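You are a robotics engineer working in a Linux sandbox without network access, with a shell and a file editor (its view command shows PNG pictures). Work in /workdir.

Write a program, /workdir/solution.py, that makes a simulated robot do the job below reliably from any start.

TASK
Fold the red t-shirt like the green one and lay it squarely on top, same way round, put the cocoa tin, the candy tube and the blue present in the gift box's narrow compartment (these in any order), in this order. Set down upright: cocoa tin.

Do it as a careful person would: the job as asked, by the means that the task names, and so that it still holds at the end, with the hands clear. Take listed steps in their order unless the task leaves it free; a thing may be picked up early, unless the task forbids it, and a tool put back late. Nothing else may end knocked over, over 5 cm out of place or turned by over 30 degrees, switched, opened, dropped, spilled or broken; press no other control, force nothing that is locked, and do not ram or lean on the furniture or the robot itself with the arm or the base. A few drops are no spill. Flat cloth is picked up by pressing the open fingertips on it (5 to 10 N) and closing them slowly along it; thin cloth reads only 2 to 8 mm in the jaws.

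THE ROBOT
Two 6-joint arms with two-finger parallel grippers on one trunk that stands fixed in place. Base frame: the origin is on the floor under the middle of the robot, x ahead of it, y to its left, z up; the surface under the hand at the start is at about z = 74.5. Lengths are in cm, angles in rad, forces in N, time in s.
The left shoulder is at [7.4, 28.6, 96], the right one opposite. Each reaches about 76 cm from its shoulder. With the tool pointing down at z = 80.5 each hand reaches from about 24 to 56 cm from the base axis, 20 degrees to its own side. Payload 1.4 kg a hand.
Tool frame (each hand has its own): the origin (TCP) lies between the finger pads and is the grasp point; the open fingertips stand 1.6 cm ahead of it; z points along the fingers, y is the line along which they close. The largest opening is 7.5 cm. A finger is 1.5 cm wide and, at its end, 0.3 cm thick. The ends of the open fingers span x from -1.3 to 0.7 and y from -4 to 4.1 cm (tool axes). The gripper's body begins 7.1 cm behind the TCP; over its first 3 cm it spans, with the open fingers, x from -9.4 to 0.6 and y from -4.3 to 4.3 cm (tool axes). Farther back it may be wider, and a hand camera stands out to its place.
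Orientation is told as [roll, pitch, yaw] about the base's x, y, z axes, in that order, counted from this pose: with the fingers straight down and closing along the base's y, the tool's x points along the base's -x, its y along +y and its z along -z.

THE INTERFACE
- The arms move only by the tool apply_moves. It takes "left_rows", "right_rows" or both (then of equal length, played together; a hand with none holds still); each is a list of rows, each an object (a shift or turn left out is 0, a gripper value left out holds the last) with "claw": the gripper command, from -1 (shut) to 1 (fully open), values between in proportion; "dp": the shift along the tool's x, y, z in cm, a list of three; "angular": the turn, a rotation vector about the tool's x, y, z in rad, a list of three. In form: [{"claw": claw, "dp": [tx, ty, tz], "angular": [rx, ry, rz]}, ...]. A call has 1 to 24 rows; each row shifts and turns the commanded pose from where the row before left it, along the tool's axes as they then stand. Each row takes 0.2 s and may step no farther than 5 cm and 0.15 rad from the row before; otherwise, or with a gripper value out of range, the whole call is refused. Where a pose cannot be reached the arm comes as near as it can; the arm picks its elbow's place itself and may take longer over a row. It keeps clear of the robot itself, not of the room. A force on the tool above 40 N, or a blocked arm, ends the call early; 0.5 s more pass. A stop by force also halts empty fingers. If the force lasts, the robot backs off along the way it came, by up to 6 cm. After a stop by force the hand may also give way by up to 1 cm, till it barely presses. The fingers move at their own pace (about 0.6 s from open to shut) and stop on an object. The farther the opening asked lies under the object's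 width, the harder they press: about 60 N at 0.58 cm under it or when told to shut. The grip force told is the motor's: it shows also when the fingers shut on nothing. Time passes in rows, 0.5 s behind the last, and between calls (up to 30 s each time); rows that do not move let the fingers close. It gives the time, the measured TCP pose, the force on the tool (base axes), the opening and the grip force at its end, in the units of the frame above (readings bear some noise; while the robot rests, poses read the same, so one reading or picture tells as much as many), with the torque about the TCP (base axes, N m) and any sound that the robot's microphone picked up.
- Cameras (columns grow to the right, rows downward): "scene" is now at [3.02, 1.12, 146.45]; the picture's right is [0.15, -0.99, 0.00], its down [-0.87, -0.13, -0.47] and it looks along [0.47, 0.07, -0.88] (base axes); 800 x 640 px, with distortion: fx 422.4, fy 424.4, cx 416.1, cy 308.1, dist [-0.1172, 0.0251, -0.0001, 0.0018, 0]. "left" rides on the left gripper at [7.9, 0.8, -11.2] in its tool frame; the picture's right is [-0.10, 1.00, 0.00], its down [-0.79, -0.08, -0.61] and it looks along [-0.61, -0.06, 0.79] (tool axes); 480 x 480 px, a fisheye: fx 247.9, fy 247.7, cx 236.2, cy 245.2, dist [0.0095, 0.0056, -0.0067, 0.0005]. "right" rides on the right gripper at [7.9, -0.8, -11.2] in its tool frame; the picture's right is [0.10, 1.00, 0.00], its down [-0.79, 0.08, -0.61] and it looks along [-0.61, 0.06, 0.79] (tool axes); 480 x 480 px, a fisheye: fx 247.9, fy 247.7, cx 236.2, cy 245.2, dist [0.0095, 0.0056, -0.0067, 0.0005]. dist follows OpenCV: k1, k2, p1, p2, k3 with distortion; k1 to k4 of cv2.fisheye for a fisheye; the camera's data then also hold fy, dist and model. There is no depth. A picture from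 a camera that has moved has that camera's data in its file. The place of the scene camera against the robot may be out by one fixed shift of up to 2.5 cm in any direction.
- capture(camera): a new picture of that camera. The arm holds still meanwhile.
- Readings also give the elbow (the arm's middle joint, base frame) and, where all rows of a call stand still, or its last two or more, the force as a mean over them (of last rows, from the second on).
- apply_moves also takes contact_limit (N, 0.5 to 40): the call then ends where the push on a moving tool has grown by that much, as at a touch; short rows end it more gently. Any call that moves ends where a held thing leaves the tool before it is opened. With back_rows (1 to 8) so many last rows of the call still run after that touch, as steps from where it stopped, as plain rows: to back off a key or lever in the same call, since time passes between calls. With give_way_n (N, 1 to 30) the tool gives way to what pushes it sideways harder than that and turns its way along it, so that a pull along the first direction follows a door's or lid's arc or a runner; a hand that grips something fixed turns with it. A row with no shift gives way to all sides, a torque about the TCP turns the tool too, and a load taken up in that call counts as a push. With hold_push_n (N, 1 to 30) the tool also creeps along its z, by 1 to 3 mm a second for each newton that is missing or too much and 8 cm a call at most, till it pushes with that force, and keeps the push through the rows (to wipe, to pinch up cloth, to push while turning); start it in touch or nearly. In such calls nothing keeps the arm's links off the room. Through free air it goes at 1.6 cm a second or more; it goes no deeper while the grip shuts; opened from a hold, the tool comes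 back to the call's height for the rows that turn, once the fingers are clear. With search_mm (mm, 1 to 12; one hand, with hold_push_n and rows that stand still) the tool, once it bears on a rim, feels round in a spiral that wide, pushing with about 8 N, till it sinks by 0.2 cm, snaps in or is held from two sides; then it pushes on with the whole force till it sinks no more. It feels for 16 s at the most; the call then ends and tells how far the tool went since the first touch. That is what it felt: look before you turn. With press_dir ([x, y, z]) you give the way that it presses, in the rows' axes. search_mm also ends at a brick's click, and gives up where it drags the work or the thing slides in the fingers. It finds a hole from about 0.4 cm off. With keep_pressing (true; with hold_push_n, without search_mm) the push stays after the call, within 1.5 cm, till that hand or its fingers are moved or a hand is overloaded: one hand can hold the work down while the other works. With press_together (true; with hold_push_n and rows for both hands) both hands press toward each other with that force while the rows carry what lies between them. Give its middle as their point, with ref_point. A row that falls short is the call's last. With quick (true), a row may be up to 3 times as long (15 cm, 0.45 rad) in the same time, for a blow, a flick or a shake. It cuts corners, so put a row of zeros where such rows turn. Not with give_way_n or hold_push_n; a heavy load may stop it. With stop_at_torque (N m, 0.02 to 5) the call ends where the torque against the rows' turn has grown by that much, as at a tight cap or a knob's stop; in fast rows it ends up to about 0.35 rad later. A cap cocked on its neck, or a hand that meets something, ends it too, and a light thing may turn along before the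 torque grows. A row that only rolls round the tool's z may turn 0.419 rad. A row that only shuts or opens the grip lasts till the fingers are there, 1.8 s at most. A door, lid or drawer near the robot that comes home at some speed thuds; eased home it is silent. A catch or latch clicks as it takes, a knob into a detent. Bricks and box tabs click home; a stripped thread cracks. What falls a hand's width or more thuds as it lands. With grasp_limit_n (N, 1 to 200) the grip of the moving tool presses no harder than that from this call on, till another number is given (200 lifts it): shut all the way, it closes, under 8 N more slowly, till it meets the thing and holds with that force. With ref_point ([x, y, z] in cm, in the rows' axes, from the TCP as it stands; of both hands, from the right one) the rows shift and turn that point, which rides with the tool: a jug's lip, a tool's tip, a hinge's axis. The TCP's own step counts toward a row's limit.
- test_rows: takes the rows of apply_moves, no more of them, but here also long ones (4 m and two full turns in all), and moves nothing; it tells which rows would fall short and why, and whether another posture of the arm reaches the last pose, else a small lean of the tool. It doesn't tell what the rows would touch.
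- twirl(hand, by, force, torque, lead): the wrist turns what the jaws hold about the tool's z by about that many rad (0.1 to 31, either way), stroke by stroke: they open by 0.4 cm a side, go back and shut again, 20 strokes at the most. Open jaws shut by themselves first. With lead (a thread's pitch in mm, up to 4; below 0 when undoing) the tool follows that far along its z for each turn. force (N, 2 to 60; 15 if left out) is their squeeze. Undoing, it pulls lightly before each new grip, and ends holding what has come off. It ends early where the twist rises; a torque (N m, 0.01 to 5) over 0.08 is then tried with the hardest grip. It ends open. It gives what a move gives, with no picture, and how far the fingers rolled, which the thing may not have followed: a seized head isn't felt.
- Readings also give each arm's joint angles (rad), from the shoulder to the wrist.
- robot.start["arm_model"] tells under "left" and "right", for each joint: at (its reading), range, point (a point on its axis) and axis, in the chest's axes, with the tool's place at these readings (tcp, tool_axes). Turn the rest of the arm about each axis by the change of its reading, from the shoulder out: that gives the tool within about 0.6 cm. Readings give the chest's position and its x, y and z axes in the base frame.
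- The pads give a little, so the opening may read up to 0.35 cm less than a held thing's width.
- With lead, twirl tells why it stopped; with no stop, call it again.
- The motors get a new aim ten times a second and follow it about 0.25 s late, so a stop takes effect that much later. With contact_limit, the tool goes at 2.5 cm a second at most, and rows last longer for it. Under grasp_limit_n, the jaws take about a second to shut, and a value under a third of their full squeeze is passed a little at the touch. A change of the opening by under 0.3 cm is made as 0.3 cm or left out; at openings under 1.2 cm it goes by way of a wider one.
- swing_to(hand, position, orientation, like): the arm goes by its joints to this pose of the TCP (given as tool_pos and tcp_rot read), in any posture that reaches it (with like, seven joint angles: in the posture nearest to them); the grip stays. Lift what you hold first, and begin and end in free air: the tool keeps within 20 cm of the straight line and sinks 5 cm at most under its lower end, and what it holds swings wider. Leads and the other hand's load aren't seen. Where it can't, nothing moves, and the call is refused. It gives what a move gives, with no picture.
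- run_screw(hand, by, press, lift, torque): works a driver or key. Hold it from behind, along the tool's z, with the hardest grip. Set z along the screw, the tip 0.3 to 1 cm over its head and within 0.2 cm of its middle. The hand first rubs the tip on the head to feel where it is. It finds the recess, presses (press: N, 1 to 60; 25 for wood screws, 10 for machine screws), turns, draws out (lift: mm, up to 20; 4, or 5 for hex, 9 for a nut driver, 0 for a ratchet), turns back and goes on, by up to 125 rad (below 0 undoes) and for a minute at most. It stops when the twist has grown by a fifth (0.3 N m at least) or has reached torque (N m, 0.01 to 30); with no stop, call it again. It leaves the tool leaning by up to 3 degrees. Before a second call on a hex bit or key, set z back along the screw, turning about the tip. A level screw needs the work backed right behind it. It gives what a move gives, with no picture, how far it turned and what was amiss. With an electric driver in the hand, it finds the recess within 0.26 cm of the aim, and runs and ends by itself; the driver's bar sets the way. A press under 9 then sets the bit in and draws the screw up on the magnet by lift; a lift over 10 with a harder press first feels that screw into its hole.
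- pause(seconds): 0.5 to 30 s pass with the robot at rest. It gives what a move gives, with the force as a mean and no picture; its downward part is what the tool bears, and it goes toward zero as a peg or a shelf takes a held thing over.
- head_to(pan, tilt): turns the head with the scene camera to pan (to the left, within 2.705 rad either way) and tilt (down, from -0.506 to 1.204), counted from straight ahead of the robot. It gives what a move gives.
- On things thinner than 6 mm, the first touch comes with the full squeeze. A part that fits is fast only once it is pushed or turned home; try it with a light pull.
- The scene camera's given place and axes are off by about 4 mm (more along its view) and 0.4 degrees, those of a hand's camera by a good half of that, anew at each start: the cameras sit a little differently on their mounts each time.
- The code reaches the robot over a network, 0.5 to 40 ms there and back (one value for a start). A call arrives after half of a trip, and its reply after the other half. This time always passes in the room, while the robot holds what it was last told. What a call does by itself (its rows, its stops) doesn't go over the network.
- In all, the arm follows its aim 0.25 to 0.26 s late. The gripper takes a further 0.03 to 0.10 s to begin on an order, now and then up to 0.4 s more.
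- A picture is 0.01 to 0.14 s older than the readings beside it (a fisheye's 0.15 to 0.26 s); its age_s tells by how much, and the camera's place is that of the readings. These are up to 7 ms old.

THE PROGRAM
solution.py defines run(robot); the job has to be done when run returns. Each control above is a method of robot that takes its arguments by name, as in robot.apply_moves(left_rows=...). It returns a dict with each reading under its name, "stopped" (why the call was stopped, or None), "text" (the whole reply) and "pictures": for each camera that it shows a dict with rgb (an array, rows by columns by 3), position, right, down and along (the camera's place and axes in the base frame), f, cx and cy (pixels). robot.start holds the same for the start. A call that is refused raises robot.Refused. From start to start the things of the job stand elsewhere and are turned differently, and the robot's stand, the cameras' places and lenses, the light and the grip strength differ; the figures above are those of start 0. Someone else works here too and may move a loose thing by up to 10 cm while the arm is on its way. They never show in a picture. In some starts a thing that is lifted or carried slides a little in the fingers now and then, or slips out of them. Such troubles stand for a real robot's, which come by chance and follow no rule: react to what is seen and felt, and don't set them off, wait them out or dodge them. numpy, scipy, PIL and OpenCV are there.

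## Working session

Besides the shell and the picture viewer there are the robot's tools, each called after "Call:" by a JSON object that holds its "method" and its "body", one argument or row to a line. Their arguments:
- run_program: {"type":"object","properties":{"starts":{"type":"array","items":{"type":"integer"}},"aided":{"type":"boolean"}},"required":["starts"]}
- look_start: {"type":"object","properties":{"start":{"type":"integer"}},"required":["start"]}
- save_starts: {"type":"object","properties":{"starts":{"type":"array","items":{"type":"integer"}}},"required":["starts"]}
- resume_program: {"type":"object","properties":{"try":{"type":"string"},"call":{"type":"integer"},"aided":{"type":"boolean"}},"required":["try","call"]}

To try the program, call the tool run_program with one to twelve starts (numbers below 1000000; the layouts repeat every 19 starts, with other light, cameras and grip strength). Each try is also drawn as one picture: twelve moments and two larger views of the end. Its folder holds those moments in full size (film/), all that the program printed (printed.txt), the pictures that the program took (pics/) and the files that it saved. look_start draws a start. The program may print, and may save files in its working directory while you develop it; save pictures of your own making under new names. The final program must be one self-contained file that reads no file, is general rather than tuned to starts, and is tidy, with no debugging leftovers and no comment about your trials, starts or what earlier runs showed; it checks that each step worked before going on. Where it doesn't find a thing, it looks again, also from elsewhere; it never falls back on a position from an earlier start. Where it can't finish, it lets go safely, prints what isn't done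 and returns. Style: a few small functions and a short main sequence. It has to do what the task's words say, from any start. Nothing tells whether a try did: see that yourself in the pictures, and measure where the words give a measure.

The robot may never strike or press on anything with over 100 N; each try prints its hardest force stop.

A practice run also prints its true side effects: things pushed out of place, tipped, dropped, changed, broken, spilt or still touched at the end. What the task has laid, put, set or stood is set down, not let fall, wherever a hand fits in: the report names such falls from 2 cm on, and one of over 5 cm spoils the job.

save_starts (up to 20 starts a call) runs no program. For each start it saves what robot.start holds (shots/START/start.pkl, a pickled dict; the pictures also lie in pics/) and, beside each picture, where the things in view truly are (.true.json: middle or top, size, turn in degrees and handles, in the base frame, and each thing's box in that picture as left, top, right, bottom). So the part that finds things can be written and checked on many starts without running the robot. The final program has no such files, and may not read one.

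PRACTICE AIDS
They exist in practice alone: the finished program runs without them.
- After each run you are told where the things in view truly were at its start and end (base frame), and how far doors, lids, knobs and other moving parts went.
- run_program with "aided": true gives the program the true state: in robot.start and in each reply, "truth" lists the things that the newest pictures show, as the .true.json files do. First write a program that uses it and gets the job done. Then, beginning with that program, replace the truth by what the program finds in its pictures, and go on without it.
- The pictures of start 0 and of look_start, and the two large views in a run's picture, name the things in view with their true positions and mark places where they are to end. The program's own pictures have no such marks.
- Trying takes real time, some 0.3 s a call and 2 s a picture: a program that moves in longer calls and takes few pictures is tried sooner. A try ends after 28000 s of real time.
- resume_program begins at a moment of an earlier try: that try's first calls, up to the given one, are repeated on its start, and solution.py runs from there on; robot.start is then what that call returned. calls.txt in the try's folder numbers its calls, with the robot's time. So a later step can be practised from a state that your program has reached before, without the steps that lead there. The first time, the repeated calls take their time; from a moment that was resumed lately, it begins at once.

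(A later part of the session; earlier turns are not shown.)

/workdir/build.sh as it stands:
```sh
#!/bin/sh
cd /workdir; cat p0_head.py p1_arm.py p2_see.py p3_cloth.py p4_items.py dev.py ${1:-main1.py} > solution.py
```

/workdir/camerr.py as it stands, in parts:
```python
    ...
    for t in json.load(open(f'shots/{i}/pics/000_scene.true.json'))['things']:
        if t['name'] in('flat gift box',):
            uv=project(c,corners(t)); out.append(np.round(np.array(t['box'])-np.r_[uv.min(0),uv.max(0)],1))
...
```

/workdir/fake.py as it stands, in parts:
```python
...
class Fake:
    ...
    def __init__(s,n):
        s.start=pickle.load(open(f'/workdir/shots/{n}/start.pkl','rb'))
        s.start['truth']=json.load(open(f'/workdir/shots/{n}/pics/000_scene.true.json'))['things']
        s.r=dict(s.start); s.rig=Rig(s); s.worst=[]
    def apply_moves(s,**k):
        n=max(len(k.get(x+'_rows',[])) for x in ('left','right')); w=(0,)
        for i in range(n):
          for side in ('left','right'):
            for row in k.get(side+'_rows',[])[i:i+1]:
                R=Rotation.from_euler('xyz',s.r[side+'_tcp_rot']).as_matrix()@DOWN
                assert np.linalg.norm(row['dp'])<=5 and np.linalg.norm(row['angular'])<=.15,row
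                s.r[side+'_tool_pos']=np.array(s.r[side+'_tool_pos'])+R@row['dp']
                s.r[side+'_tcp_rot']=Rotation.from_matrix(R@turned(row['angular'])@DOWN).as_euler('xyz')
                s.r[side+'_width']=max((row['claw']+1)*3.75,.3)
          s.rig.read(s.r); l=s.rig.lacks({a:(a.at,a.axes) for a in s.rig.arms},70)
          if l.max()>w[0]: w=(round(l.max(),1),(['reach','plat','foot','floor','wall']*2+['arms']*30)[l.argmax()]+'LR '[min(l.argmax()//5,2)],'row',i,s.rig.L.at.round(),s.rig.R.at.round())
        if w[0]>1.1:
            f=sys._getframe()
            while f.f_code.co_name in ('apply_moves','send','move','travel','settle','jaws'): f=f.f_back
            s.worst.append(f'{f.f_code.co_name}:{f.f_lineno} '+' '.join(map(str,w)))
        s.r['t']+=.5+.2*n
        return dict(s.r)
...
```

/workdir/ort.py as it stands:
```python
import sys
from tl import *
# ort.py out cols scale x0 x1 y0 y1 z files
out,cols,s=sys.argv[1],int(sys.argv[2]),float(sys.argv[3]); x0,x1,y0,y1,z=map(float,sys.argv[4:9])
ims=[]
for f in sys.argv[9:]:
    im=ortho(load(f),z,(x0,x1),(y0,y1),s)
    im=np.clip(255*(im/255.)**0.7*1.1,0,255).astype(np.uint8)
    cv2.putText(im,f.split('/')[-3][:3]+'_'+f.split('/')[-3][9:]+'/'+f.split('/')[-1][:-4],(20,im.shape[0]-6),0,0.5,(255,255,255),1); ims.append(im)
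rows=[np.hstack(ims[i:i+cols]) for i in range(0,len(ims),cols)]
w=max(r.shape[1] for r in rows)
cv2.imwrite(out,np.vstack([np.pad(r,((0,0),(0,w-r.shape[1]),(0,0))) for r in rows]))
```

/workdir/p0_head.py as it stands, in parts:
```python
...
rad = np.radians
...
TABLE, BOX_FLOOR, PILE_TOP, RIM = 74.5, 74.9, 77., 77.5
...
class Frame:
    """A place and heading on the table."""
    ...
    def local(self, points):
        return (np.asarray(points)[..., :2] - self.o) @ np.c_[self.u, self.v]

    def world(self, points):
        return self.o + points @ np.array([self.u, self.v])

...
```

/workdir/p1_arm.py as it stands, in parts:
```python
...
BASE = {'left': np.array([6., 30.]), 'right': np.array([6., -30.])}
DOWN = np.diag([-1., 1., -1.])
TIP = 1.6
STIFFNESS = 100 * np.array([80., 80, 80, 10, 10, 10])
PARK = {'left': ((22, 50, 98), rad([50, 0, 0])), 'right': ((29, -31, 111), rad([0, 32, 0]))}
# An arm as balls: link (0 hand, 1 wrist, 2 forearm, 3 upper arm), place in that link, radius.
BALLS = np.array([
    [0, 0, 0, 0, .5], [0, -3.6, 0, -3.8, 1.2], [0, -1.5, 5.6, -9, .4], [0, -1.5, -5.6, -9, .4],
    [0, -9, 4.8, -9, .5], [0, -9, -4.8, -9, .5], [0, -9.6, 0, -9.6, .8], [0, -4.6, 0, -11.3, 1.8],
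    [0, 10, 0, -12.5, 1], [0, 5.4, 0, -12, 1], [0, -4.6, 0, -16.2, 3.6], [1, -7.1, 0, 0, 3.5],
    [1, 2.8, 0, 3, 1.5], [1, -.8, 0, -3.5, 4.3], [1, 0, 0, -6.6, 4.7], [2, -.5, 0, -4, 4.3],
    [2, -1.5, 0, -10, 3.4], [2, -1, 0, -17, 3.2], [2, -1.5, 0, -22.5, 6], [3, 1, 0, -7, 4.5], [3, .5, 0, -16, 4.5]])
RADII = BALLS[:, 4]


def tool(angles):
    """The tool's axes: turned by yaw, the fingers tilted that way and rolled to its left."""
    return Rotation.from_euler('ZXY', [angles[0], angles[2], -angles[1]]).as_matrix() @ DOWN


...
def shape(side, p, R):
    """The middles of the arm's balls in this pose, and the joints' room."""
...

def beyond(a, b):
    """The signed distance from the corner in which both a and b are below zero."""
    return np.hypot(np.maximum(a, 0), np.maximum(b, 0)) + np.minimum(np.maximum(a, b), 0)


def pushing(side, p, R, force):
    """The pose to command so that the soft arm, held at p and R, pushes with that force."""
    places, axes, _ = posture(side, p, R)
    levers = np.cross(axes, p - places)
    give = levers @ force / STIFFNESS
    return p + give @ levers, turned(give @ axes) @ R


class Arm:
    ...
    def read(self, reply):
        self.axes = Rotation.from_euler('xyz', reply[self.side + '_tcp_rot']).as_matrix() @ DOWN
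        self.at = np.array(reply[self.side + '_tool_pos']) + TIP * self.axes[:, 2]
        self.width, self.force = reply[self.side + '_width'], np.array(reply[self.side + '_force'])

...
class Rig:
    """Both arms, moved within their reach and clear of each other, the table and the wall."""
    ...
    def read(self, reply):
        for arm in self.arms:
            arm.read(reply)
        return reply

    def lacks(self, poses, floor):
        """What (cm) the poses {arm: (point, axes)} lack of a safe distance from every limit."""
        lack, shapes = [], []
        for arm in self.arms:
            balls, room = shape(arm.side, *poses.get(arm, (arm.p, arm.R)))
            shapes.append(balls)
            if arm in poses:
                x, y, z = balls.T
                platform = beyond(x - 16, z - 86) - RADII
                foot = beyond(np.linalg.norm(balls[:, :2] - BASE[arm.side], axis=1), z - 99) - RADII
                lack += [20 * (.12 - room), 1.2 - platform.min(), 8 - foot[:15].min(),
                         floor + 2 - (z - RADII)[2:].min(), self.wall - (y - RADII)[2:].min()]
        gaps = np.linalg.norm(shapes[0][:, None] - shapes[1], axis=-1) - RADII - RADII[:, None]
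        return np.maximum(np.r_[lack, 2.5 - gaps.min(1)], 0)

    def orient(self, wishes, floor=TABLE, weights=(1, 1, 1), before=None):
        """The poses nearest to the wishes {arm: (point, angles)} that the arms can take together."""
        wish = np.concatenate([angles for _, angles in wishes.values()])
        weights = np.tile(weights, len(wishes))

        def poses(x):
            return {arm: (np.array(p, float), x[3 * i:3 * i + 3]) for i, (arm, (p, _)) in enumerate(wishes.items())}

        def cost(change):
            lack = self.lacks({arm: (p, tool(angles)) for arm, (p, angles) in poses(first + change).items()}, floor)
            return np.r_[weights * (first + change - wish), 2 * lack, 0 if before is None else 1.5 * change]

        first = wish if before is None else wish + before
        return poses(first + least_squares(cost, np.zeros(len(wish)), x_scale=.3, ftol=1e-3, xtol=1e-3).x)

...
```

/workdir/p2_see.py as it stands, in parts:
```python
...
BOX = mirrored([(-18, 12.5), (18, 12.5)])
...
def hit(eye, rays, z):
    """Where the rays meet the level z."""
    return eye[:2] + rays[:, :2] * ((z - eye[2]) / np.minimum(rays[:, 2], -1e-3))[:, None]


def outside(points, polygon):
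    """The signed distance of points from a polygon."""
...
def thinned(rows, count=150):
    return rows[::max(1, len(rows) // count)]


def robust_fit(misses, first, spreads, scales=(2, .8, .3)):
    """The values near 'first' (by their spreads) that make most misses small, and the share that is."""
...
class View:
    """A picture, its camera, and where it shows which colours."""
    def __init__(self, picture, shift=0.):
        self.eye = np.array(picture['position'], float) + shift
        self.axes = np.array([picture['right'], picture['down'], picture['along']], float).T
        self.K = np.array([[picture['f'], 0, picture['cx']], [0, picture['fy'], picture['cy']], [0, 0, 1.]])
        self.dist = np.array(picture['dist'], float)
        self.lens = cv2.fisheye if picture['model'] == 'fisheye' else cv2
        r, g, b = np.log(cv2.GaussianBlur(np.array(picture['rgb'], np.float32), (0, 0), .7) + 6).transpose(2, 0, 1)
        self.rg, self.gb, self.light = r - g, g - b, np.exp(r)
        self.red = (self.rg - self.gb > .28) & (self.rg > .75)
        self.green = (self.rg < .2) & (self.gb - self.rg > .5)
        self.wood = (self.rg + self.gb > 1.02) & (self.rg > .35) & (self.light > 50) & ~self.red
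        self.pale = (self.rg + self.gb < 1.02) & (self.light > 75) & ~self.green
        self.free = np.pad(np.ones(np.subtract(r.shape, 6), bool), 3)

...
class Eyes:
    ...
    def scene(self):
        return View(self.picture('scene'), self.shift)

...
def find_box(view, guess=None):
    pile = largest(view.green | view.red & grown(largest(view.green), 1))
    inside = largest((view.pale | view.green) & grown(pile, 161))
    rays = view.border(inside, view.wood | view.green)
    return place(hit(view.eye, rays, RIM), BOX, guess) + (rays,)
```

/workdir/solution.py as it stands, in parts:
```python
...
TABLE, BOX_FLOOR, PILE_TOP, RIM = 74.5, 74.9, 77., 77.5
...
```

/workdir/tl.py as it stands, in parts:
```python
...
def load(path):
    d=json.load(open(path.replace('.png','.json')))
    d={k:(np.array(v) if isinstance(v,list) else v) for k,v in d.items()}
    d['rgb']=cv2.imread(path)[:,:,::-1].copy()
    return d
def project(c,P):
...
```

```bash
cd /workdir; for n in 0 1 3 4 7 12; do echo == $n; grep -v -e '^down' -e '^   off' -e '^hinge' -e '^laid' -e '^shut' -e '^survey' -e '^true' runs/017_start$n/log.txt | cut -c1-230; done
```

```text
== 0
offset left [0.3 1.6 0.1] [-0.  1.  1.] 1.0 163
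offset right [-0.6  2.4  0.1] [-1.  0. -1.] 0.97 236
shirt (21.1 33.7 -0°)
   widths [0.22, 0.07]
aim (8.7 28.7 0°)
over    t=30 l [39.5 43.3 88.7] d[ 1.2  0.2 -0.2] a[90. -0.  1.] F[-3. -2.  0.] w 0.22 | r [40.1 13.8 89.3] d[ 0.6  0.1 -0.8] a[ 91.  17. -13.] F[-4. -3. -1.] w 0.06
TRUE over corners [[33.3, 26.5], [24.2, 20.1], [23.2, -16.2], [38.8, -23.0]] own [[30.6, -16.7], [30.7, 15.3], [33.3, 26.5], [38.8, -23.0]] neck [45.1  2.7] top 89.6
offset left [0.3 0.  0.5] [-4.  1. -7.] 0.84 159
offset right [3.7 3.1 0.6] [ 1.  0. -5.] 0.9 177
upper (11.0 25.9 7°)
TRUE upper corners [[34.5, 25.1], [24.7, 19.9], [19.0, -16.0], [33.6, -24.7]] own [[26.4, -17.3], [30.6, 14.4], [34.5, 25.1], [33.6, -24.7]] neck [43.2 -0.1] top 89.7
there   t=38 l [50.8 46.4 78.4] d[-0.7 -0.4 -1. ] a[97. -0.  7.] F[-6. -3.  0.] w 0.22 | r [53.7 16.8 76.8] d[-0.  -0.6 -1.6] a[ 99.  28. -28.] F[2. 2. 1.] w 0.06
TRUE there corners [[34.7, 25.1], [24.8, 20.1], [23.9, -19.5], [33.7, -24.7]] own [[40.3, -16.3], [42.1, 15.9], [34.7, 25.1], [33.7, -24.7]] neck [43.3  0. ] top 79.3
wiped   t=42 l [53.5 46.5 75.5] d[ 0.6 -0.   0. ] a[98.  1.  3.] F[-1. -1.  1.] w 2.21 | r [57.5 17.1 77.1] d[ 0.1 -0.4 -1.9] a[ 98.  33. -35.] F[-6. -5.  3.] w 2.23
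pile (42.5 -12.4 2°)
found upper (12.4 24.7 12°) 0.49
TRUE  corners [[45.6, 12.0], [25.3, 19.4], [21.1, -20.0], [42.0, -18.7]] own [[41.2, -18.3], [45.0, 12.5], [35.5, 23.6], [30.4, -26.0]] neck [42.  -2.1] top 76.8
offset left [ 0.3 -2.1  0.6] [-0.  1.  1.] 1.0 171
   widths [0.22]
there   t=65 l [42.9 35.5 77.5] d[-0.4 -0.5 -0.7] a[ 27.   1. -34.] F[0. 0. 2.] w 0.22
found upper (12.6 24.5 12°) 0.67
TRUE  corners [[45.4, 11.7], [25.2, 19.4], [20.3, -8.5], [43.2, -8.8]] own [[41.1, -4.7], [44.8, 12.2], [35.5, 23.6], [32.3, 3.4]] neck [41.6 -2.4] top 78.7
near 20.6 edge v -7.8..-7.7
offset left [ 1.1 -1.8  0.1] [-0.  0.  1.] 1.0 153
offset right [-0.3  0.2 -0. ] [-3.  0.  1.] 1.0 261
   widths [0.66, 0.5]
TRUE LAID0 corners [[9.2, 7.6], [-10.7, 7.1], [-9.5, -10.0], [12.6, -8.7]] own [[8.3, 4.7], [11.7, -4.1], [2.0, -1.3], [-2.5, 1.7]] neck [ 8.2 -0.8] top 82.2
TRUE LAID1 corners [[9.7, 7.2], [-10.9, 7.1], [-10.8, -9.0], [11.9, -8.4]] own [[8.2, 4.0], [11.0, -2.0], [1.4, 0.1], [-2.2, 0.9]] neck [ 8.1 -0.9] top 82.1
TRUE LAID2 corners [[9.8, 7.2], [-10.8, 7.3], [-10.4, -8.4], [11.3, -10.9]] own [[8.3, 4.7], [10.6, -6.3], [0.6, 0.0], [-2.1, 0.8]] neck [ 8.5 -0.5] top 81.8
TRUE LAID3 corners [[9.6, 7.2], [-10.8, 7.2], [-8.7, -9.5], [11.9, -7.1]] own [[8.5, 5.3], [11.3, -4.5], [-1.4, -0.2], [-1.7, 0.9]] neck [ 8.6 -0.1] top 82.3
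TRUE END corners [[8.3, 10.9], [-11.7, 8.2], [-8.8, -8.0], [11.6, -5.4]] own [[8.3, 7.3], [11.1, -2.9], [-1.7, 1.3], [-2.1, 2.4]] neck [8.6 1.6] top 81.9
== 1
offset left [ 0.9 -2.6 -0.1] [ 0. -2.  4.] 1.0 185
offset right [0.4 0.4 0. ] [-0.  1. -1.] 1.0 268
shirt (25.4 37.9 -5°)
   widths [0.22, 0.22]
aim (8.7 28.0 0°)
over    t=26 l [39.6 41.8 88.5] d[ 1.1  1.  -0. ] a[89. -2.  1.] F[-3. -2. -2.] w 0.22 | r [39.8 13.4 89. ] d[ 0.9 -0.2 -0.5] a[ 91.  17. -12.] F[-2. -5. -1.] w 0.22
TRUE over corners [[32.3, 26.7], [23.0, 20.6], [27.5, -18.8], [37.7, -22.9]] own [[31.3, -17.2], [31.0, 16.8], [32.3, 26.7], [37.7, -22.9]] neck [44.   2.9] top 89.7
offset left [-1.5 -0.3  0.2] [-2. -3. -4.] 0.83 180
offset right [3.2 2.3 0.4] [ 1. -1. -6.] 0.87 183
upper (10.1 23.1 10°)
TRUE upper corners [[36.0, 25.7], [25.8, 21.3], [23.3, -18.3], [32.6, -24.1]] own [[27.5, -17.3], [33.1, 16.3], [36.0, 25.7], [32.6, -24.1]] neck [43.3  0.2] top 89.8
there   t=34 l [47.9 44.5 76.8] d[-0.2  0.9 -0.8] a[99. -2.  9.] F[-6. -4.  0.] w 0.22 | r [52.9 16.1 75.8] d[ 0.4 -1.4 -0.6] a[102.  27. -27.] F[3. 6. 1.] w 0.22
TRUE there corners [[36.0, 25.7], [25.8, 21.3], [23.5, -18.5], [33.0, -24.1]] own [[41.1, -17.2], [41.6, 17.2], [36.0, 25.7], [33.0, -24.1]] neck [43.3  0.2] top 77.8
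wiped   t=38 l [51.8 46.5 76.5] d[-0.2 -0.3 -1. ] a[100.   1.   6.] F[-4. -1.  1.] w 2.22 | r [56.9 15.3 76.5] d[ 0.4  0.1 -0.6] a[102.  28. -32.] F[-5. -4.  0.] w 2.18
pile (41.5 -17.5 -1°)
found upper (9.7 25.7 7°) 0.6
TRUE  corners [[34.7, 24.8], [24.7, 19.9], [24.4, -20.1], [45.0, -15.4]] own [[44.3, -15.6], [43.3, 14.6], [34.7, 24.8], [34.3, -25.2]] neck [43.3 -0.2] top 77.0
offset left [-0.5  0.6  0.3] [-0. -1.  4.] 1.0 218
   widths [0.26]
there   t=70 l [41.1 33.8 77.5] d[-0.4 -0.6 -0.8] a[ 22.   1. -34.] F[0. 0. 2.] w 0.22
found upper (11.3 23.6 11°) 0.64
TRUE  corners [[35.0, 24.6], [24.7, 20.6], [20.9, -6.8], [43.4, -9.3]] own [[43.2, -7.6], [42.9, 13.7], [35.0, 24.6], [33.8, 5.0]] neck [41.7 -1.2] top 78.1
near 21.0 edge v -6.8..-10.0
offset left [-1.1 -0.4  0. ] [-1.  1.  4.] 1.0 212
offset right [-0.7  1.  -0. ] [-2.  0. -1.] 1.0 273
   widths [0.55, 0.0]
TROUBLE t=96 l [48.7 24.4 75.8] d[-4.  -7.9  1.5] a[-1. 17. 15.] F[ 11.  26. -10.] w 0.55 | r [35.9 17.5 76.6] d[-1.   8.9  2.6] a[-0. 37. -6.] F[ -5. -19.   8.] w 0.00
missed the edge
== 3
offset left [-0.2  0.1  0. ] [-0.  1.  1.] 1.0 153
offset right [0.2 1.2 0.1] [-1.  2. -6.] 1.0 242
shirt (32.1 34.9 6°)
   widths [0.25, 0.4]
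aim (8.7 33.1 0°)
over    t=35 l [39.5 46.9 88.6] d[ 1.2  1.  -0.1] a[89. -2.  1.] F[-4. -3. -1.] w 0.25 | r [40.  17.9 88.8] d[ 0.7  0.3 -0.3] a[ 92.  23. -16.] F[-3. -6. -2.] w 0.40
TRUE over corners [[32.5, 24.4], [22.9, 18.6], [25.3, -20.7], [35.3, -25.4]] own [[29.9, -18.2], [30.8, 15.1], [32.5, 24.4], [35.3, -25.4]] neck [43.2  0. ] top 89.9
offset left [-0.8 -1.4  0.2] [-3. -1. -3.] 0.84 170
offset right [1.8 0.8 0.5] [ 1. -0. -6.] 0.86 192
upper (9.4 29.6 5°)
TRUE upper corners [[34.3, 24.8], [24.2, 20.0], [22.9, -19.4], [32.4, -25.0]] own [[27.9, -17.2], [31.9, 15.7], [34.3, 24.8], [32.4, -25.0]] neck [42.6 -0.5] top 90.0
there   t=42 l [49.  48.1 77. ] d[-0.3  0.6 -0.7] a[95. -1.  9.] F[-6. -4.  1.] w 0.25 | r [51.7 19.  76.8] d[ 0.2 -0.9 -1.8] a[ 96.  33. -26.] F[1. 2. 0.] w 0.40
TRUE there corners [[34.3, 24.8], [24.2, 20.0], [22.9, -19.4], [41.6, -17.3]] own [[39.9, -17.6], [41.4, 15.9], [34.3, 24.8], [32.4, -25.0]] neck [42.6 -0.5] top 78.3
wiped   t=46 l [52.2 49.1 75.9] d[ 0.5 -0.1 -0.2] a[96.  2.  3.] F[4. 2. 1.] w 2.16 | r [55.7 18.7 77. ] d[ 0.2 -0.1 -1.7] a[ 95.  36. -32.] F[-5. -4.  2.] w 2.20
pile (41.6 -8.1 -1°)
found upper (11.6 27.6 11°) 0.49
TRUE  corners [[45.6, 11.8], [24.2, 19.9], [19.6, -19.7], [42.0, -18.4]] own [[42.0, -18.4], [44.6, 11.4], [34.7, 23.8], [28.7, -25.9]] neck [40.6 -2.2] top 76.8
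offset left [-0.5 -1.8 -0. ] [1. 1. 2.] 1.0 207
   widths [0.0]
TROUBLE t=66 l [45.2  8.9 75.4] d[ 0.3 -0.2  1.4] a[-19.  -1.   3.] F[-0.  1. -1.] w 0.00 | r [ 29.4 -31.1 110.6] d[-0.4  0.1  0.4] a[-0. 32. -0.] F[-0.  0. -3.] w 2.20
missed the sleeve
== 4
offset left [ 0.  -1.1 -0. ] [ 0. -2. -3.] 1.0 191
offset right [0.1 1.4 0.1] [-0.  1. -2.] 1.0 244
shirt (28.2 35.6 -14°)
   widths [0.18, 0.34]
aim (8.7 28.0 0°)
over    t=30 l [39.5 41.9 88.7] d[ 1.2  0.9 -0.2] a[89. -2.  1.] F[-3. -2. -2.] w 0.16 | r [40.  13.6 89.1] d[ 0.7 -0.4 -0.6] a[ 91.  17. -13.] F[-2. -3. -1.] w 0.34
TRUE over corners [[33.4, 24.6], [23.7, 19.1], [25.1, -20.0], [34.8, -25.1]] own [[30.4, -17.8], [30.6, 16.2], [33.4, 24.6], [34.8, -25.1]] neck [43.6  0. ] top 89.4
offset left [-0.6 -1.4 -0.5] [-3. -4. -7.] 0.86 166
offset right [1.1 0.3 0.9] [-1.  1. -1.] 0.88 198
upper (9.0 25.4 3°)
TRUE upper corners [[34.7, 25.1], [24.7, 20.2], [23.7, -18.9], [33.1, -24.5]] own [[29.4, -16.8], [31.6, 17.0], [34.7, 25.1], [33.1, -24.5]] neck [43.4 -0. ] top 89.5
there   t=38 l [48.9 42.1 76.7] d[-0.3  1.5 -0.8] a[92. -2. 10.] F[-6. -4.  2.] w 0.16 | r [50.9 13.7 76.1] d[ 0.3 -1.5 -0.9] a[ 94.  25. -18.] F[3. 6. 4.] w 0.34
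TRUE there corners [[34.7, 25.1], [24.7, 20.2], [23.9, -19.0], [41.8, -17.6]] own [[40.1, -17.8], [40.8, 16.4], [34.7, 25.1], [33.4, -24.6]] neck [43.4  0.1] top 77.4
wiped   t=46 l [53.  44.2 76.5] d[-0.4 -0.4 -1.1] a[93.  1.  5.] F[-5. -1.  1.] w 2.24 | r [54.8 12.3 76.5] d[ 0.3  0.1 -1. ] a[ 93.  27. -22.] F[-3. -3.  0.] w 2.24
pile (39.1 -14.2 7°)
found upper (8.7 27.0 2°) 0.64
TRUE  corners [[46.5, 14.1], [24.5, 19.1], [24.5, -20.2], [45.5, -17.5]] own [[45.5, -17.5], [46.2, 14.1], [34.4, 24.3], [34.2, -25.5]] neck [43.5 -0.7] top 76.7
offset left [-0.1  0.2 -0.2] [-0. -0. -3.] 1.0 217
   widths [0.4]
there   t=79 l [40.5 32.2 77.5] d[-0.2 -0.2 -0.6] a[ 17.   0. -34.] F[1. 1. 1.] w 0.36
found upper (11.3 23.5 8°) 0.59
TRUE  corners [[45.3, 12.4], [24.4, 20.5], [20.7, -6.5], [42.4, -9.7]] own [[42.0, -8.9], [45.0, 12.5], [34.9, 24.1], [32.7, 6.6]] neck [40.4 -2. ] top 78.8
near 20.9 edge v -6.0..-9.6
offset left [-0.6 -0.2 -0.2] [-0. -1. -3.] 1.0 186
offset right [-0.  1.  0.] [-1.  0.  0.] 1.0 255
   widths [0.64, 0.54]
TRUE LAID0 corners [[10.0, 6.0], [-12.2, 5.7], [-12.2, -5.5], [10.4, -10.5]] own [[9.5, 4.4], [11.5, -6.5], [0.5, -3.1], [0.2, 1.2]] neck [ 6.8 -1.4] top 82.8
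TRUE LAID1 corners [[9.7, 7.0], [-12.1, 4.6], [-11.9, -6.6], [10.9, -8.6]] own [[9.1, 5.1], [10.9, -4.2], [1.0, -0.6], [-1.7, 4.2]] neck [ 6.6 -0.5] top 82.8
TRUE LAID2 corners [[10.1, 6.0], [-12.3, 5.4], [-9.9, -10.1], [12.1, -11.0]] own [[9.5, 4.3], [11.4, -10.3], [0.7, -0.5], [1.3, 2.1]] neck [7.3 0.7] top 82.6
TRUE LAID3 corners [[10.0, 6.0], [-11.7, 6.0], [-11.8, -6.4], [9.9, -10.8]] own [[9.4, 4.3], [11.1, -6.6], [-1.1, -3.3], [1.6, 3.9]] neck [ 6.6 -1.6] top 82.6
TRUE END corners [[9.3, 10.1], [-11.4, 6.9], [-11.5, -6.0], [10.3, -10.0]] own [[9.0, 7.4], [11.5, -5.8], [-0.9, -2.8], [1.7, 4.4]] neck [ 7.1 -0.6] top 81.6
== 7
offset left [-0.2 -1.  -0. ] [ 0.  1. -4.] 1.0 191
offset right [-0.1 -0.9 -0. ] [0. 0. 1.] 1.0 289
shirt (25.1 34.1 -8°)
   widths [0.29, 0.19]
aim (8.7 28.0 0°)
over    t=34 l [39.8 42.2 88.6] d[ 0.9  0.6 -0.1] a[89. -1.  1.] F[-3. -2. -1.] w 0.29 | r [40.  12.7 88.9] d[ 0.7  0.5 -0.4] a[ 91.  15. -12.] F[-3. -3. -2.] w 0.19
TRUE over corners [[33.3, 26.1], [23.7, 20.3], [22.7, -16.0], [36.5, -23.7]] own [[30.0, -16.0], [30.7, 15.4], [33.3, 26.1], [36.5, -23.7]] neck [44.1  1.8] top 89.6
offset left [ 0.2 -0.3  0.1] [-1. -2. -9.] 0.83 163
offset right [1.9 0.6 0.4] [ 0. -2. -2.] 0.87 189
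upper (9.8 26.2 3°)
TRUE upper corners [[33.8, 26.0], [23.9, 20.8], [20.8, -15.4], [34.1, -23.9]] own [[28.3, -15.6], [30.7, 15.6], [33.8, 26.0], [34.1, -23.9]] neck [43.2  1.1] top 89.6
there   t=41 l [49.5 43.2 76.7] d[ 0.   0.5 -0.4] a[93. -1. 10.] F[-4. -2. -1.] w 0.29 | r [51.5 13.8 76.4] d[ 0.1 -0.2 -1.3] a[ 94.  24. -20.] F[1. 2. 0.] w 0.19
TRUE there corners [[33.8, 26.0], [23.9, 20.8], [24.4, -18.8], [41.7, -16.4]] own [[39.9, -15.7], [40.4, 15.6], [33.8, 26.0], [34.1, -23.9]] neck [43.2  1.1] top 77.4
wiped   t=45 l [53.3 43.9 76.8] d[ 0.3 -0.1 -0.9] a[94.  1.  5.] F[-8. -3.  1.] w 2.18 | r [55.4 13.8 77.4] d[ 0.1 -0.  -1.5] a[ 93.  29. -25.] F[-4. -3.  1.] w 2.21
pile (35.5 -19.4 3°)
found upper (9.6 27.0 3°) 0.63
TRUE  corners [[33.9, 25.1], [24.0, 20.0], [24.5, -19.7], [42.9, -17.6]] own [[43.2, -16.9], [39.7, 14.4], [33.9, 25.1], [34.2, -24.8]] neck [43.3  0.3] top 76.9
offset left [-0.5  0.6 -0.4] [ 2.  0. -4.] 0.99 154
   widths [0.24]
there   t=68 l [41.4 32.9 77.5] d[-0.4 -0.6 -0.7] a[ 18.   1. -34.] F[-1.  0.  1.] w 0.24
found upper (10.6 25.8 5°) 0.62
TRUE  corners [[34.4, 24.9], [24.2, 20.5], [21.4, -7.1], [43.0, -8.5]] own [[43.0, -0.7], [39.3, 13.5], [34.4, 24.9], [32.9, 4.5]] neck [41.8 -0.7] top 78.2
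near 22.1 edge v -8.0..-10.0
offset left [-0.6  0.5 -0.2] [ 2. -0. -3.] 1.0 179
offset right [-0.4  0.2 -0.1] [ 1. -0.  0.] 1.0 184
   widths [0.65, 0.5]
TRUE LAID0 corners [[9.2, 8.3], [-9.3, 8.0], [-6.8, -11.2], [12.1, -10.1]] own [[9.8, 5.6], [12.1, -6.8], [-0.3, -4.0], [0.5, 3.8]] neck [ 8.6 -0.1] top 82.1
TRUE LAID1 corners [[8.6, 8.4], [-9.2, 8.3], [-10.7, -9.4], [10.7, -10.1]] own [[9.5, 4.9], [11.1, -5.9], [-1.0, 0.5], [0.6, 3.2]] neck [ 8.2 -1.3] top 81.8
TRUE LAID2 corners [[10.0, 6.3], [-9.2, 8.3], [-9.6, -9.6], [10.4, -11.2]] own [[9.3, 5.0], [11.0, -8.3], [0.9, -0.5], [0.3, 2.9]] neck [ 8.1 -1.1] top 82.1
TRUE LAID3 corners [[7.9, 8.0], [-9.3, 7.8], [-7.7, -11.9], [11.8, -10.5]] own [[9.3, 5.2], [12.1, -7.3], [0.4, -2.5], [0.8, 3.3]] neck [ 8.7 -0.6] top 81.9
TRUE END corners [[9.5, 8.5], [-9.9, 7.8], [-7.8, -12.1], [11.9, -10.3]] own [[9.1, 5.0], [11.8, -7.4], [0.2, -2.7], [0.6, 3.1]] neck [ 8.5 -0.4] top 81.3
== 12
offset left [-1.1  1.3  0.1] [-0.  1. -1.] 1.0 161
offset right [-1.4  1.3  0.1] [-0. -1.  1.] 1.0 289
shirt (34.0 37.4 -4°)
   widths [0.19, 0.21]
aim (10.4 28.0 0°)
over    t=31 l [41.7 42.2 88.7] d[ 0.8  0.6 -0.2] a[89. -1.  1.] F[-3. -3. -1.] w 0.19 | r [41.6 13.  88.9] d[ 0.8  0.2 -0.4] a[ 92.  17. -14.] F[-5. -4. -2.] w 0.21
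TRUE over corners [[34.4, 24.4], [24.8, 18.9], [26.7, -20.8], [36.7, -25.4]] own [[30.5, -16.7], [31.2, 15.0], [34.4, 24.4], [36.7, -25.4]] neck [44.6 -0.2] top 89.7
offset left [ 1.  -1.4  0.3] [-5. -0. -5.] 0.82 174
offset right [1.5 0.4 0.5] [-1. -1. -1.] 0.87 188
upper (11.7 26.9 1°)
TRUE upper corners [[33.5, 24.9], [23.8, 19.6], [25.0, -20.2], [35.0, -24.9]] own [[29.0, -15.9], [30.2, 15.6], [33.5, 24.9], [35.0, -24.9]] neck [43.3  0.1] top 89.8
there   t=38 l [52.9 42.5 77. ] d[-0.4  0.3 -1.3] a[92.  1.  2.] F[ 0. -0.  2.] w 0.19 | r [53.  13.1 76.1] d[ 0.1 -0.9 -0. ] a[ 92.  27. -20.] F[4. 5. 1.] w 0.21
TRUE there corners [[33.5, 24.9], [23.8, 19.5], [25.0, -20.2], [35.0, -24.9]] own [[40.1, -16.4], [41.1, 15.6], [33.5, 24.9], [35.0, -24.9]] neck [43.3  0.2] top 77.9
wiped   t=42 l [56.6 43.  75.8] d[-0.2 -0.2 -0.9] a[92.  3. -2.] F[-6. -3.  1.] w 2.18 | r [56.5 12.3 77.4] d[ 0.6  0.  -0.8] a[ 91.  30. -24.] F[-6. -5.  1.] w 2.21
pile (48.0 -17.6 11°)
found upper (13.7 23.6 9°) 0.46
TRUE  corners [[46.7, 11.5], [24.9, 19.5], [20.4, -20.0], [41.1, -19.2]] own [[40.4, -19.2], [46.7, 11.5], [35.3, 23.5], [29.7, -26.0]] neck [41.4 -2.5] top 76.9
offset left [ 0.4 -2.7  0.7] [2. 0. 0.] 1.0 169
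   widths [0.32]
there   t=70 l [44.8 32.6 77.5] d[-0.5 -0.4 -1. ] a[ 24.   1. -34.] F[-0.  0.  2.] w 0.29
found upper (14.4 22.9 11°) 0.57
TRUE  corners [[46.5, 10.9], [24.8, 19.6], [19.3, -8.7], [42.8, -9.4]] own [[40.2, -8.7], [46.5, 10.9], [35.4, 23.3], [30.7, 2.7]] neck [40.7 -2.8] top 78.5
near 20.2 edge v -8.0..-8.5
offset left [ 0.9 -2.   0. ] [ 1.  2. -1.] 1.0 185
offset right [ 0.  -0.5 -0. ] [-3.  0.  1.] 1.0 287
   widths [0.67, 0.65]
TRUE LAID0 corners [[9.3, 8.2], [-13.4, 5.4], [-10.2, -7.4], [13.2, -8.6]] own [[7.4, 7.0], [13.1, -6.5], [0.0, -1.5], [-6.3, 2.8]] neck [ 7.6 -0.2] top 82.0
TRUE LAID1 corners [[9.5, 7.9], [-12.9, 5.7], [-9.7, -9.9], [13.3, -8.1]] own [[7.7, 6.8], [13.1, -4.9], [-0.8, 0.4], [-6.4, 3.8]] neck [ 8.  -0.2] top 82.2
TRUE LAID2 corners [[9.5, 7.9], [-13.0, 5.6], [-10.6, -10.1], [12.4, -10.0]] own [[7.6, 6.9], [12.4, -7.5], [-0.5, 1.0], [-6.4, 3.6]] neck [ 7.5 -0.4] top 82.1
TRUE LAID3 corners [[9.3, 8.0], [-12.8, 5.7], [-9.6, -10.9], [13.3, -8.8]] own [[7.4, 7.0], [13.0, -6.2], [-1.7, -1.1], [-6.3, 3.0]] neck [ 7.5 -0.3] top 82.2
TRUE END corners [[8.7, 11.7], [-13.4, 8.7], [-9.7, -9.1], [13.2, -6.9]] own [[6.8, 10.1], [12.9, -4.4], [-1.8, 0.6], [-6.5, 4.7]] neck [7.6 1.9] top 81.5
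```

```bash
cd /workdir; f=""; for k in 3 4; do for n in 0 1 3 4 7 12; do x=$(ls runs/017_start$n/pics/*scene.png | sed -n ${k}p); [ -z "$x" ] && x=runs/017_start$n/pics/000_scene.png; f="$f $x"; done; done; python ort.py v/a.png 6 5 25 65 0 62 75 $f
```

```text
(no output)
```

View /workdir/v/a.png

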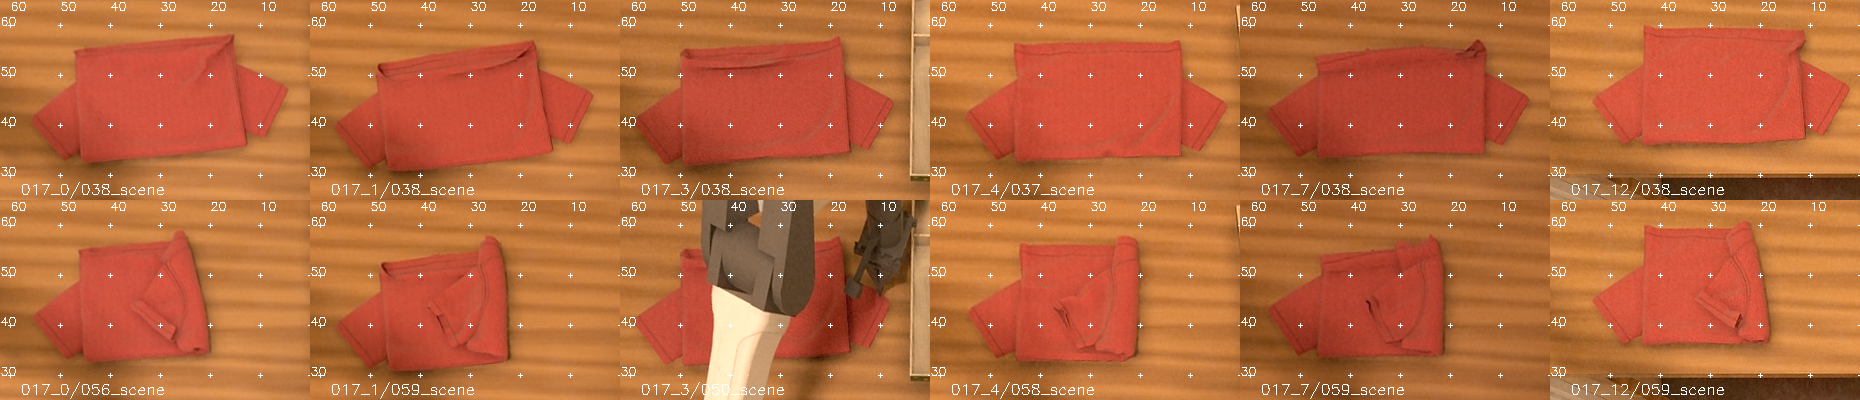

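```bash
cd /workdir && cat > fin.py <<'E'
# fin.py out cols scale z files : scene pictures seen from above round the true green shirt (camera calibrated on the box), with its true outline
import sys,re,pickle,json
from tl import *
exec(open('p0_head.py').read()); exec(open('p2_see.py').read())
out,cols,s,z=sys.argv[1],int(sys.argv[2]),float(sys.argv[3]),float(sys.argv[4]); ims=[]; cal={}
for f in sys.argv[5:]:
    d=f.split('/pics')[0]; n=int(d.split('start')[1])%19
    T={t['name']:t for t in json.load(open(f'shots/{n}/pics/000_scene.true.json'))['things']}
    G,B=(Frame(T[k]['centre'],rad(T[k]['yaw']+90)) for k in ('folded green t-shirt','flat gift box'))
    if d not in cal:
        import glob
        v=View(load(sorted(glob.glob(d+'/pics/*scene.png'))[1])); _,_,rays=find_box(v); rays=thinned(rays)
        cal[d]=robust_fit(lambda x:outside(B.local(hit(v.eye+x,rays,RIM)),BOX),[0,0,-1],[2,2,2])[0]
    c=load(f); c['position']=c['position']+cal[d]
    U,V=np.meshgrid(np.arange(17,-16,-1/s),np.arange(15,-15,-1/s),indexing='ij')
    P=G.world(np.stack([U,V],-1)); uv=project(c,np.dstack([P,U*0+z])).astype(np.float32)
    im=cv2.remap(c['rgb'],uv[...,0],uv[...,1],cv2.INTER_CUBIC)[:,:,::-1]; im=np.ascontiguousarray(np.clip(255*(im/255.)**.7*1.1,0,255).astype('uint8'))
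    cv2.rectangle(im,(int((15-9.45)*s),int((17-11.45)*s)),(int((15+9.45)*s),int((17+11.45)*s)),(255,255,0),1)
    cv2.putText(im,d[5:8]+'_'+d[14:]+'/'+f.split('/')[-1][:3],(3,12),0,0.45,(255,255,255),1); ims.append(im)
rows=[np.hstack(ims[i:i+cols]) for i in range(0,len(ims),cols)]; w=max(r.shape[1] for r in rows)
cv2.imwrite(out,np.vstack([np.pad(r,((0,0),(0,w-r.shape[1]),(0,0))) for r in rows]))
E
f=""; for n in 0 4 7 12; do f="$f $(ls runs/017_start$n/pics/*scene.png | sed -n '6p;8p;10p;12p;13p')"; done; python fin.py v/a.png 5 10 79.5 $f
```

```text
(no output)
```

View /workdir/v/a.png

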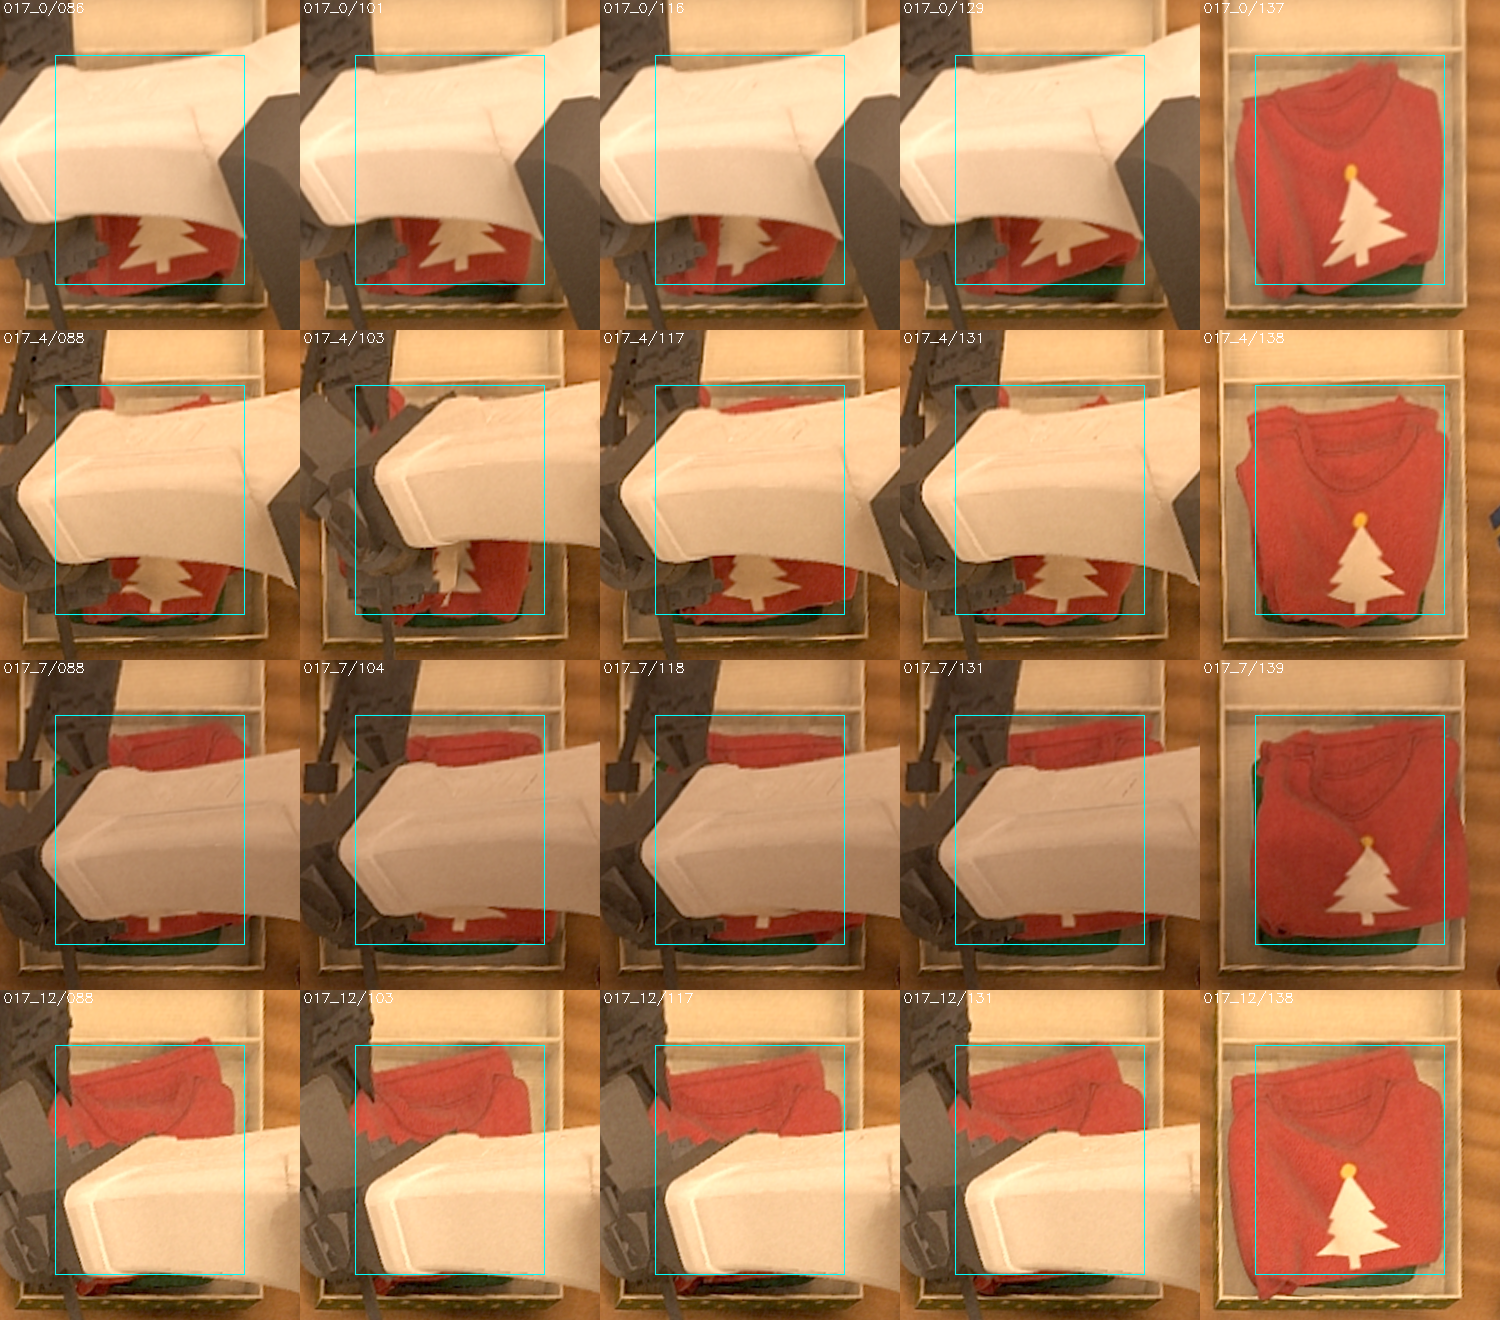

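```bash
cd /workdir
python - <<'E'
s=open('p1_arm.py').read()
old=s[s.index("BALLS = np.array(["):s.index("RADII =")]
new='''BALLS = np.array([
    [0, 0, 0, 0, .5], [0, -3.6, 0, -3.8, 1.2], [0, -1.5, 5.6, -9, .4], [0, -1.5, -5.6, -9, .4],
    [0, -9, 4.8, -9, .5], [0, -9, -4.8, -9, .5], [0, -9.6, 0, -9.6, .8], [0, -4.6, 0, -12.5, 2.6],
    [0, 9.7, 0, -12.5, 1.4], [0, 7, 0, -12, 1], [0, 4.5, 0, -12, 1], [0, 1.5, 0, -12, 1], [0, -4.6, 0, -16.2, 3.6],
    [1, -7.1, 0, 0, 3.5], [1, -3.5, 0, 0, 3.5], [1, 2.8, 0, 3, 1.5], [1, -.8, 0, -3.5, 4.3], [1, 0, 0, -6.6, 4.7],
    [2, -.5, 0, -4, 4.3], [2, -1.5, 0, -10, 3.4], [2, -1.2, 0, -13.5, 3.3], [2, -1, 0, -17, 3.2], [2, -1.5, 0, -22.5, 6],
    [3, 1, 0, -7, 4.5], [3, .5, 0, -16, 4.5]])
PLATE_MIDDLE, PLATE_HALF = np.array([-5.1, 0, -9 - TIP]), np.array([4.6, 5.4, 1])
'''
s=s.replace(old,new)
old=s[s.index("    def lacks("):s.index("    def orient(")]
new='''    def lacks(self, poses, floor):
        """What (cm) the poses {arm: (point, axes)} lack of a safe distance from every limit."""
        every = [poses.get(arm, (arm.p, arm.R)) for arm in self.arms]
        shapes = [shape(arm.side, *pose) for arm, pose in zip(self.arms, every)]
        lack = []
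        for arm, (balls, room), (other, _), (p, R) in zip(self.arms, shapes, shapes[::-1], every):
            x, y, z = balls.T
            platform = beyond(np.c_[x - 16, z - 86]) - RADII
            foot = beyond(np.c_[np.linalg.norm(balls[:, :2] - BASE[arm.side], axis=1), z - 99]) - RADII
            plate = beyond(np.abs((other - p) @ R - PLATE_MIDDLE) - PLATE_HALF) - RADII
            lack.append(HAND_GAP - plate.min())
            if arm in poses:
                lack += [20 * (.12 - room), 1.2 - platform.min(), 8 - foot[:18].min(),
                         floor + 2 - (z - RADII)[2:].min(), self.wall - (y - RADII)[2:].min()]
        gaps = np.linalg.norm(shapes[0][0][:, None] - shapes[1][0], axis=-1) - RADII - RADII[:, None]
        return np.maximum(np.r_[lack, HAND_GAP - gaps.min(1)], 0)

'''
s=s.replace(old,new)
old=s[s.index("def beyond("):s.index("def pushing(")]
new='''def beyond(offsets):
    """The signed distance from the corner in which all of a row's offsets are below zero."""
    return np.linalg.norm(np.maximum(offsets, 0), axis=1) + np.minimum(offsets.max(1), 0)


'''
s=s.replace(old,new).replace("TIP = 1.6\n","TIP, HAND_GAP = 1.6, 3.\n")
open('p1_arm.py','w').write(s)
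s=open('fake.py').read()
s=s.replace("(['reach','plat','foot','floor','wall']*2+['arms']*30)[l.argmax()]+'LR '[min(l.argmax()//5,2)]","(['plate','reach','plat','foot','floor','wall']*2+['arms']*30)[l.argmax()]+'LR '[min(l.argmax()//6,2)]")
open('fake.py','w').write(s)
E
./build.sh; cat > t1.py <<'E'
import sys,pickle
exec(open('/workdir/solution.py').read())
np.set_printoptions(linewidth=200,suppress=True)
class F: start=pickle.load(open('/workdir/shots/0/start.pkl','rb'))
rig=Rig(F); L,R=rig.arms
rng=np.random.default_rng(0)
for HAND_GAP in (3,4):
 for pl,pr,wl,wr,W in [((47,20,75),(31.5,20,75),(0,0,0),(0,15,5),(1.2,.7,2.2)),((47,25,75),(31.5,25,75),(0,0,0),(0,15,5),(1.2,.7,2.2)),((49,20,75),(33.5,20,75),(0,0,0),(0,15,5),(1.2,.7,2.2)),((49,-8,80),(33.5,-8,80),(0,0,-30),(0,20,-20),(1,1,1)),((36,-5,80),(20.5,-5,80),(0,0,-30),(0,20,-20),(1,1,1))]:
  res={}
  for k in range(12):
    x0=np.r_[rad(wl),rad(wr)]; d=rng.normal(0,.35,6)*(k>0); w=np.tile(W,2)
    def cost(c):
        x=x0+d+c; return np.r_[w*(x-x0),2*rig.lacks({L:(np.array(pl,float),tool(x[:3])),R:(np.array(pr,float),tool(x[3:]))},TABLE)]
    r=least_squares(cost,np.zeros(6),x_scale=.3); res[round(r.cost*2,2)]=np.degrees(x0+d+r.x).round()
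  print(HAND_GAP,pl,*['%.2f %s'%(c,res[c]) for c in sorted(res)[:3]])
E
python t1.py
```

```text
3 (47, 20, 75) 0.40 [-9. -8. -7. 23. 25. 10.] 0.43 [-16.  -8.  -9. -15.  13.  13.] 0.46 [ 28. -15.  -3. -12.  14.   8.]
3 (47, 25, 75) 0.45 [-14.  -7.  -6.  22.  24.  12.] 0.47 [-12.  -9.  -7. -12.  12.  18.] 0.59 [-19.  20.  -8.  -9.  12.  18.]
3 (49, 20, 75) 0.25 [-2. -4. -5. 16. 34. 11.] 0.38 [-20.  26.  -4.   6.  28.  10.] 0.45 [-17.  -4.  -9. -13.  13.  14.]
3 (49, -8, 80) 0.11 [ -2.  -2. -42.  12.  28. -18.] 0.56 [ 32. -18. -27. -14.  36. -26.]
3 (36, -5, 80) 0.03 [ -4.  -8. -30.   3.  23. -20.] 6.67 [ 40.  17. -49.  50.  25. -26.]
4 (47, 20, 75) 0.56 [-19.  -6. -10. -16.  13.  14.] 0.61 [-3. -9. -7. 28. 31. 15.] 0.68 [-19.   4. -11. -15.  -1.  17.]
4 (47, 25, 75) 0.59 [-17.  -5.  -9. -14.  11.  18.] 0.71 [-16.  -2.  -6.  31.  34.  12.] 0.80 [-25.  21.  -8.  22.  26.  14.]
4 (49, 20, 75) 0.40 [-5. -2. -4. 23. 40. 10.] 0.50 [-24.  24.  -6.   4.  27.  12.] 0.56 [-23.   0. -10.  -9.  25.  15.]
4 (49, -8, 80) 0.15 [ -6.  -1. -45.   3.  29.  -9.] 0.16 [ -3.  -2. -44.  15.  29. -16.] 0.19 [  6.  -9. -44.  15.  28. -18.]
4 (36, -5, 80) 0.05 [ -6. -10. -31.   4.  23. -20.]
```

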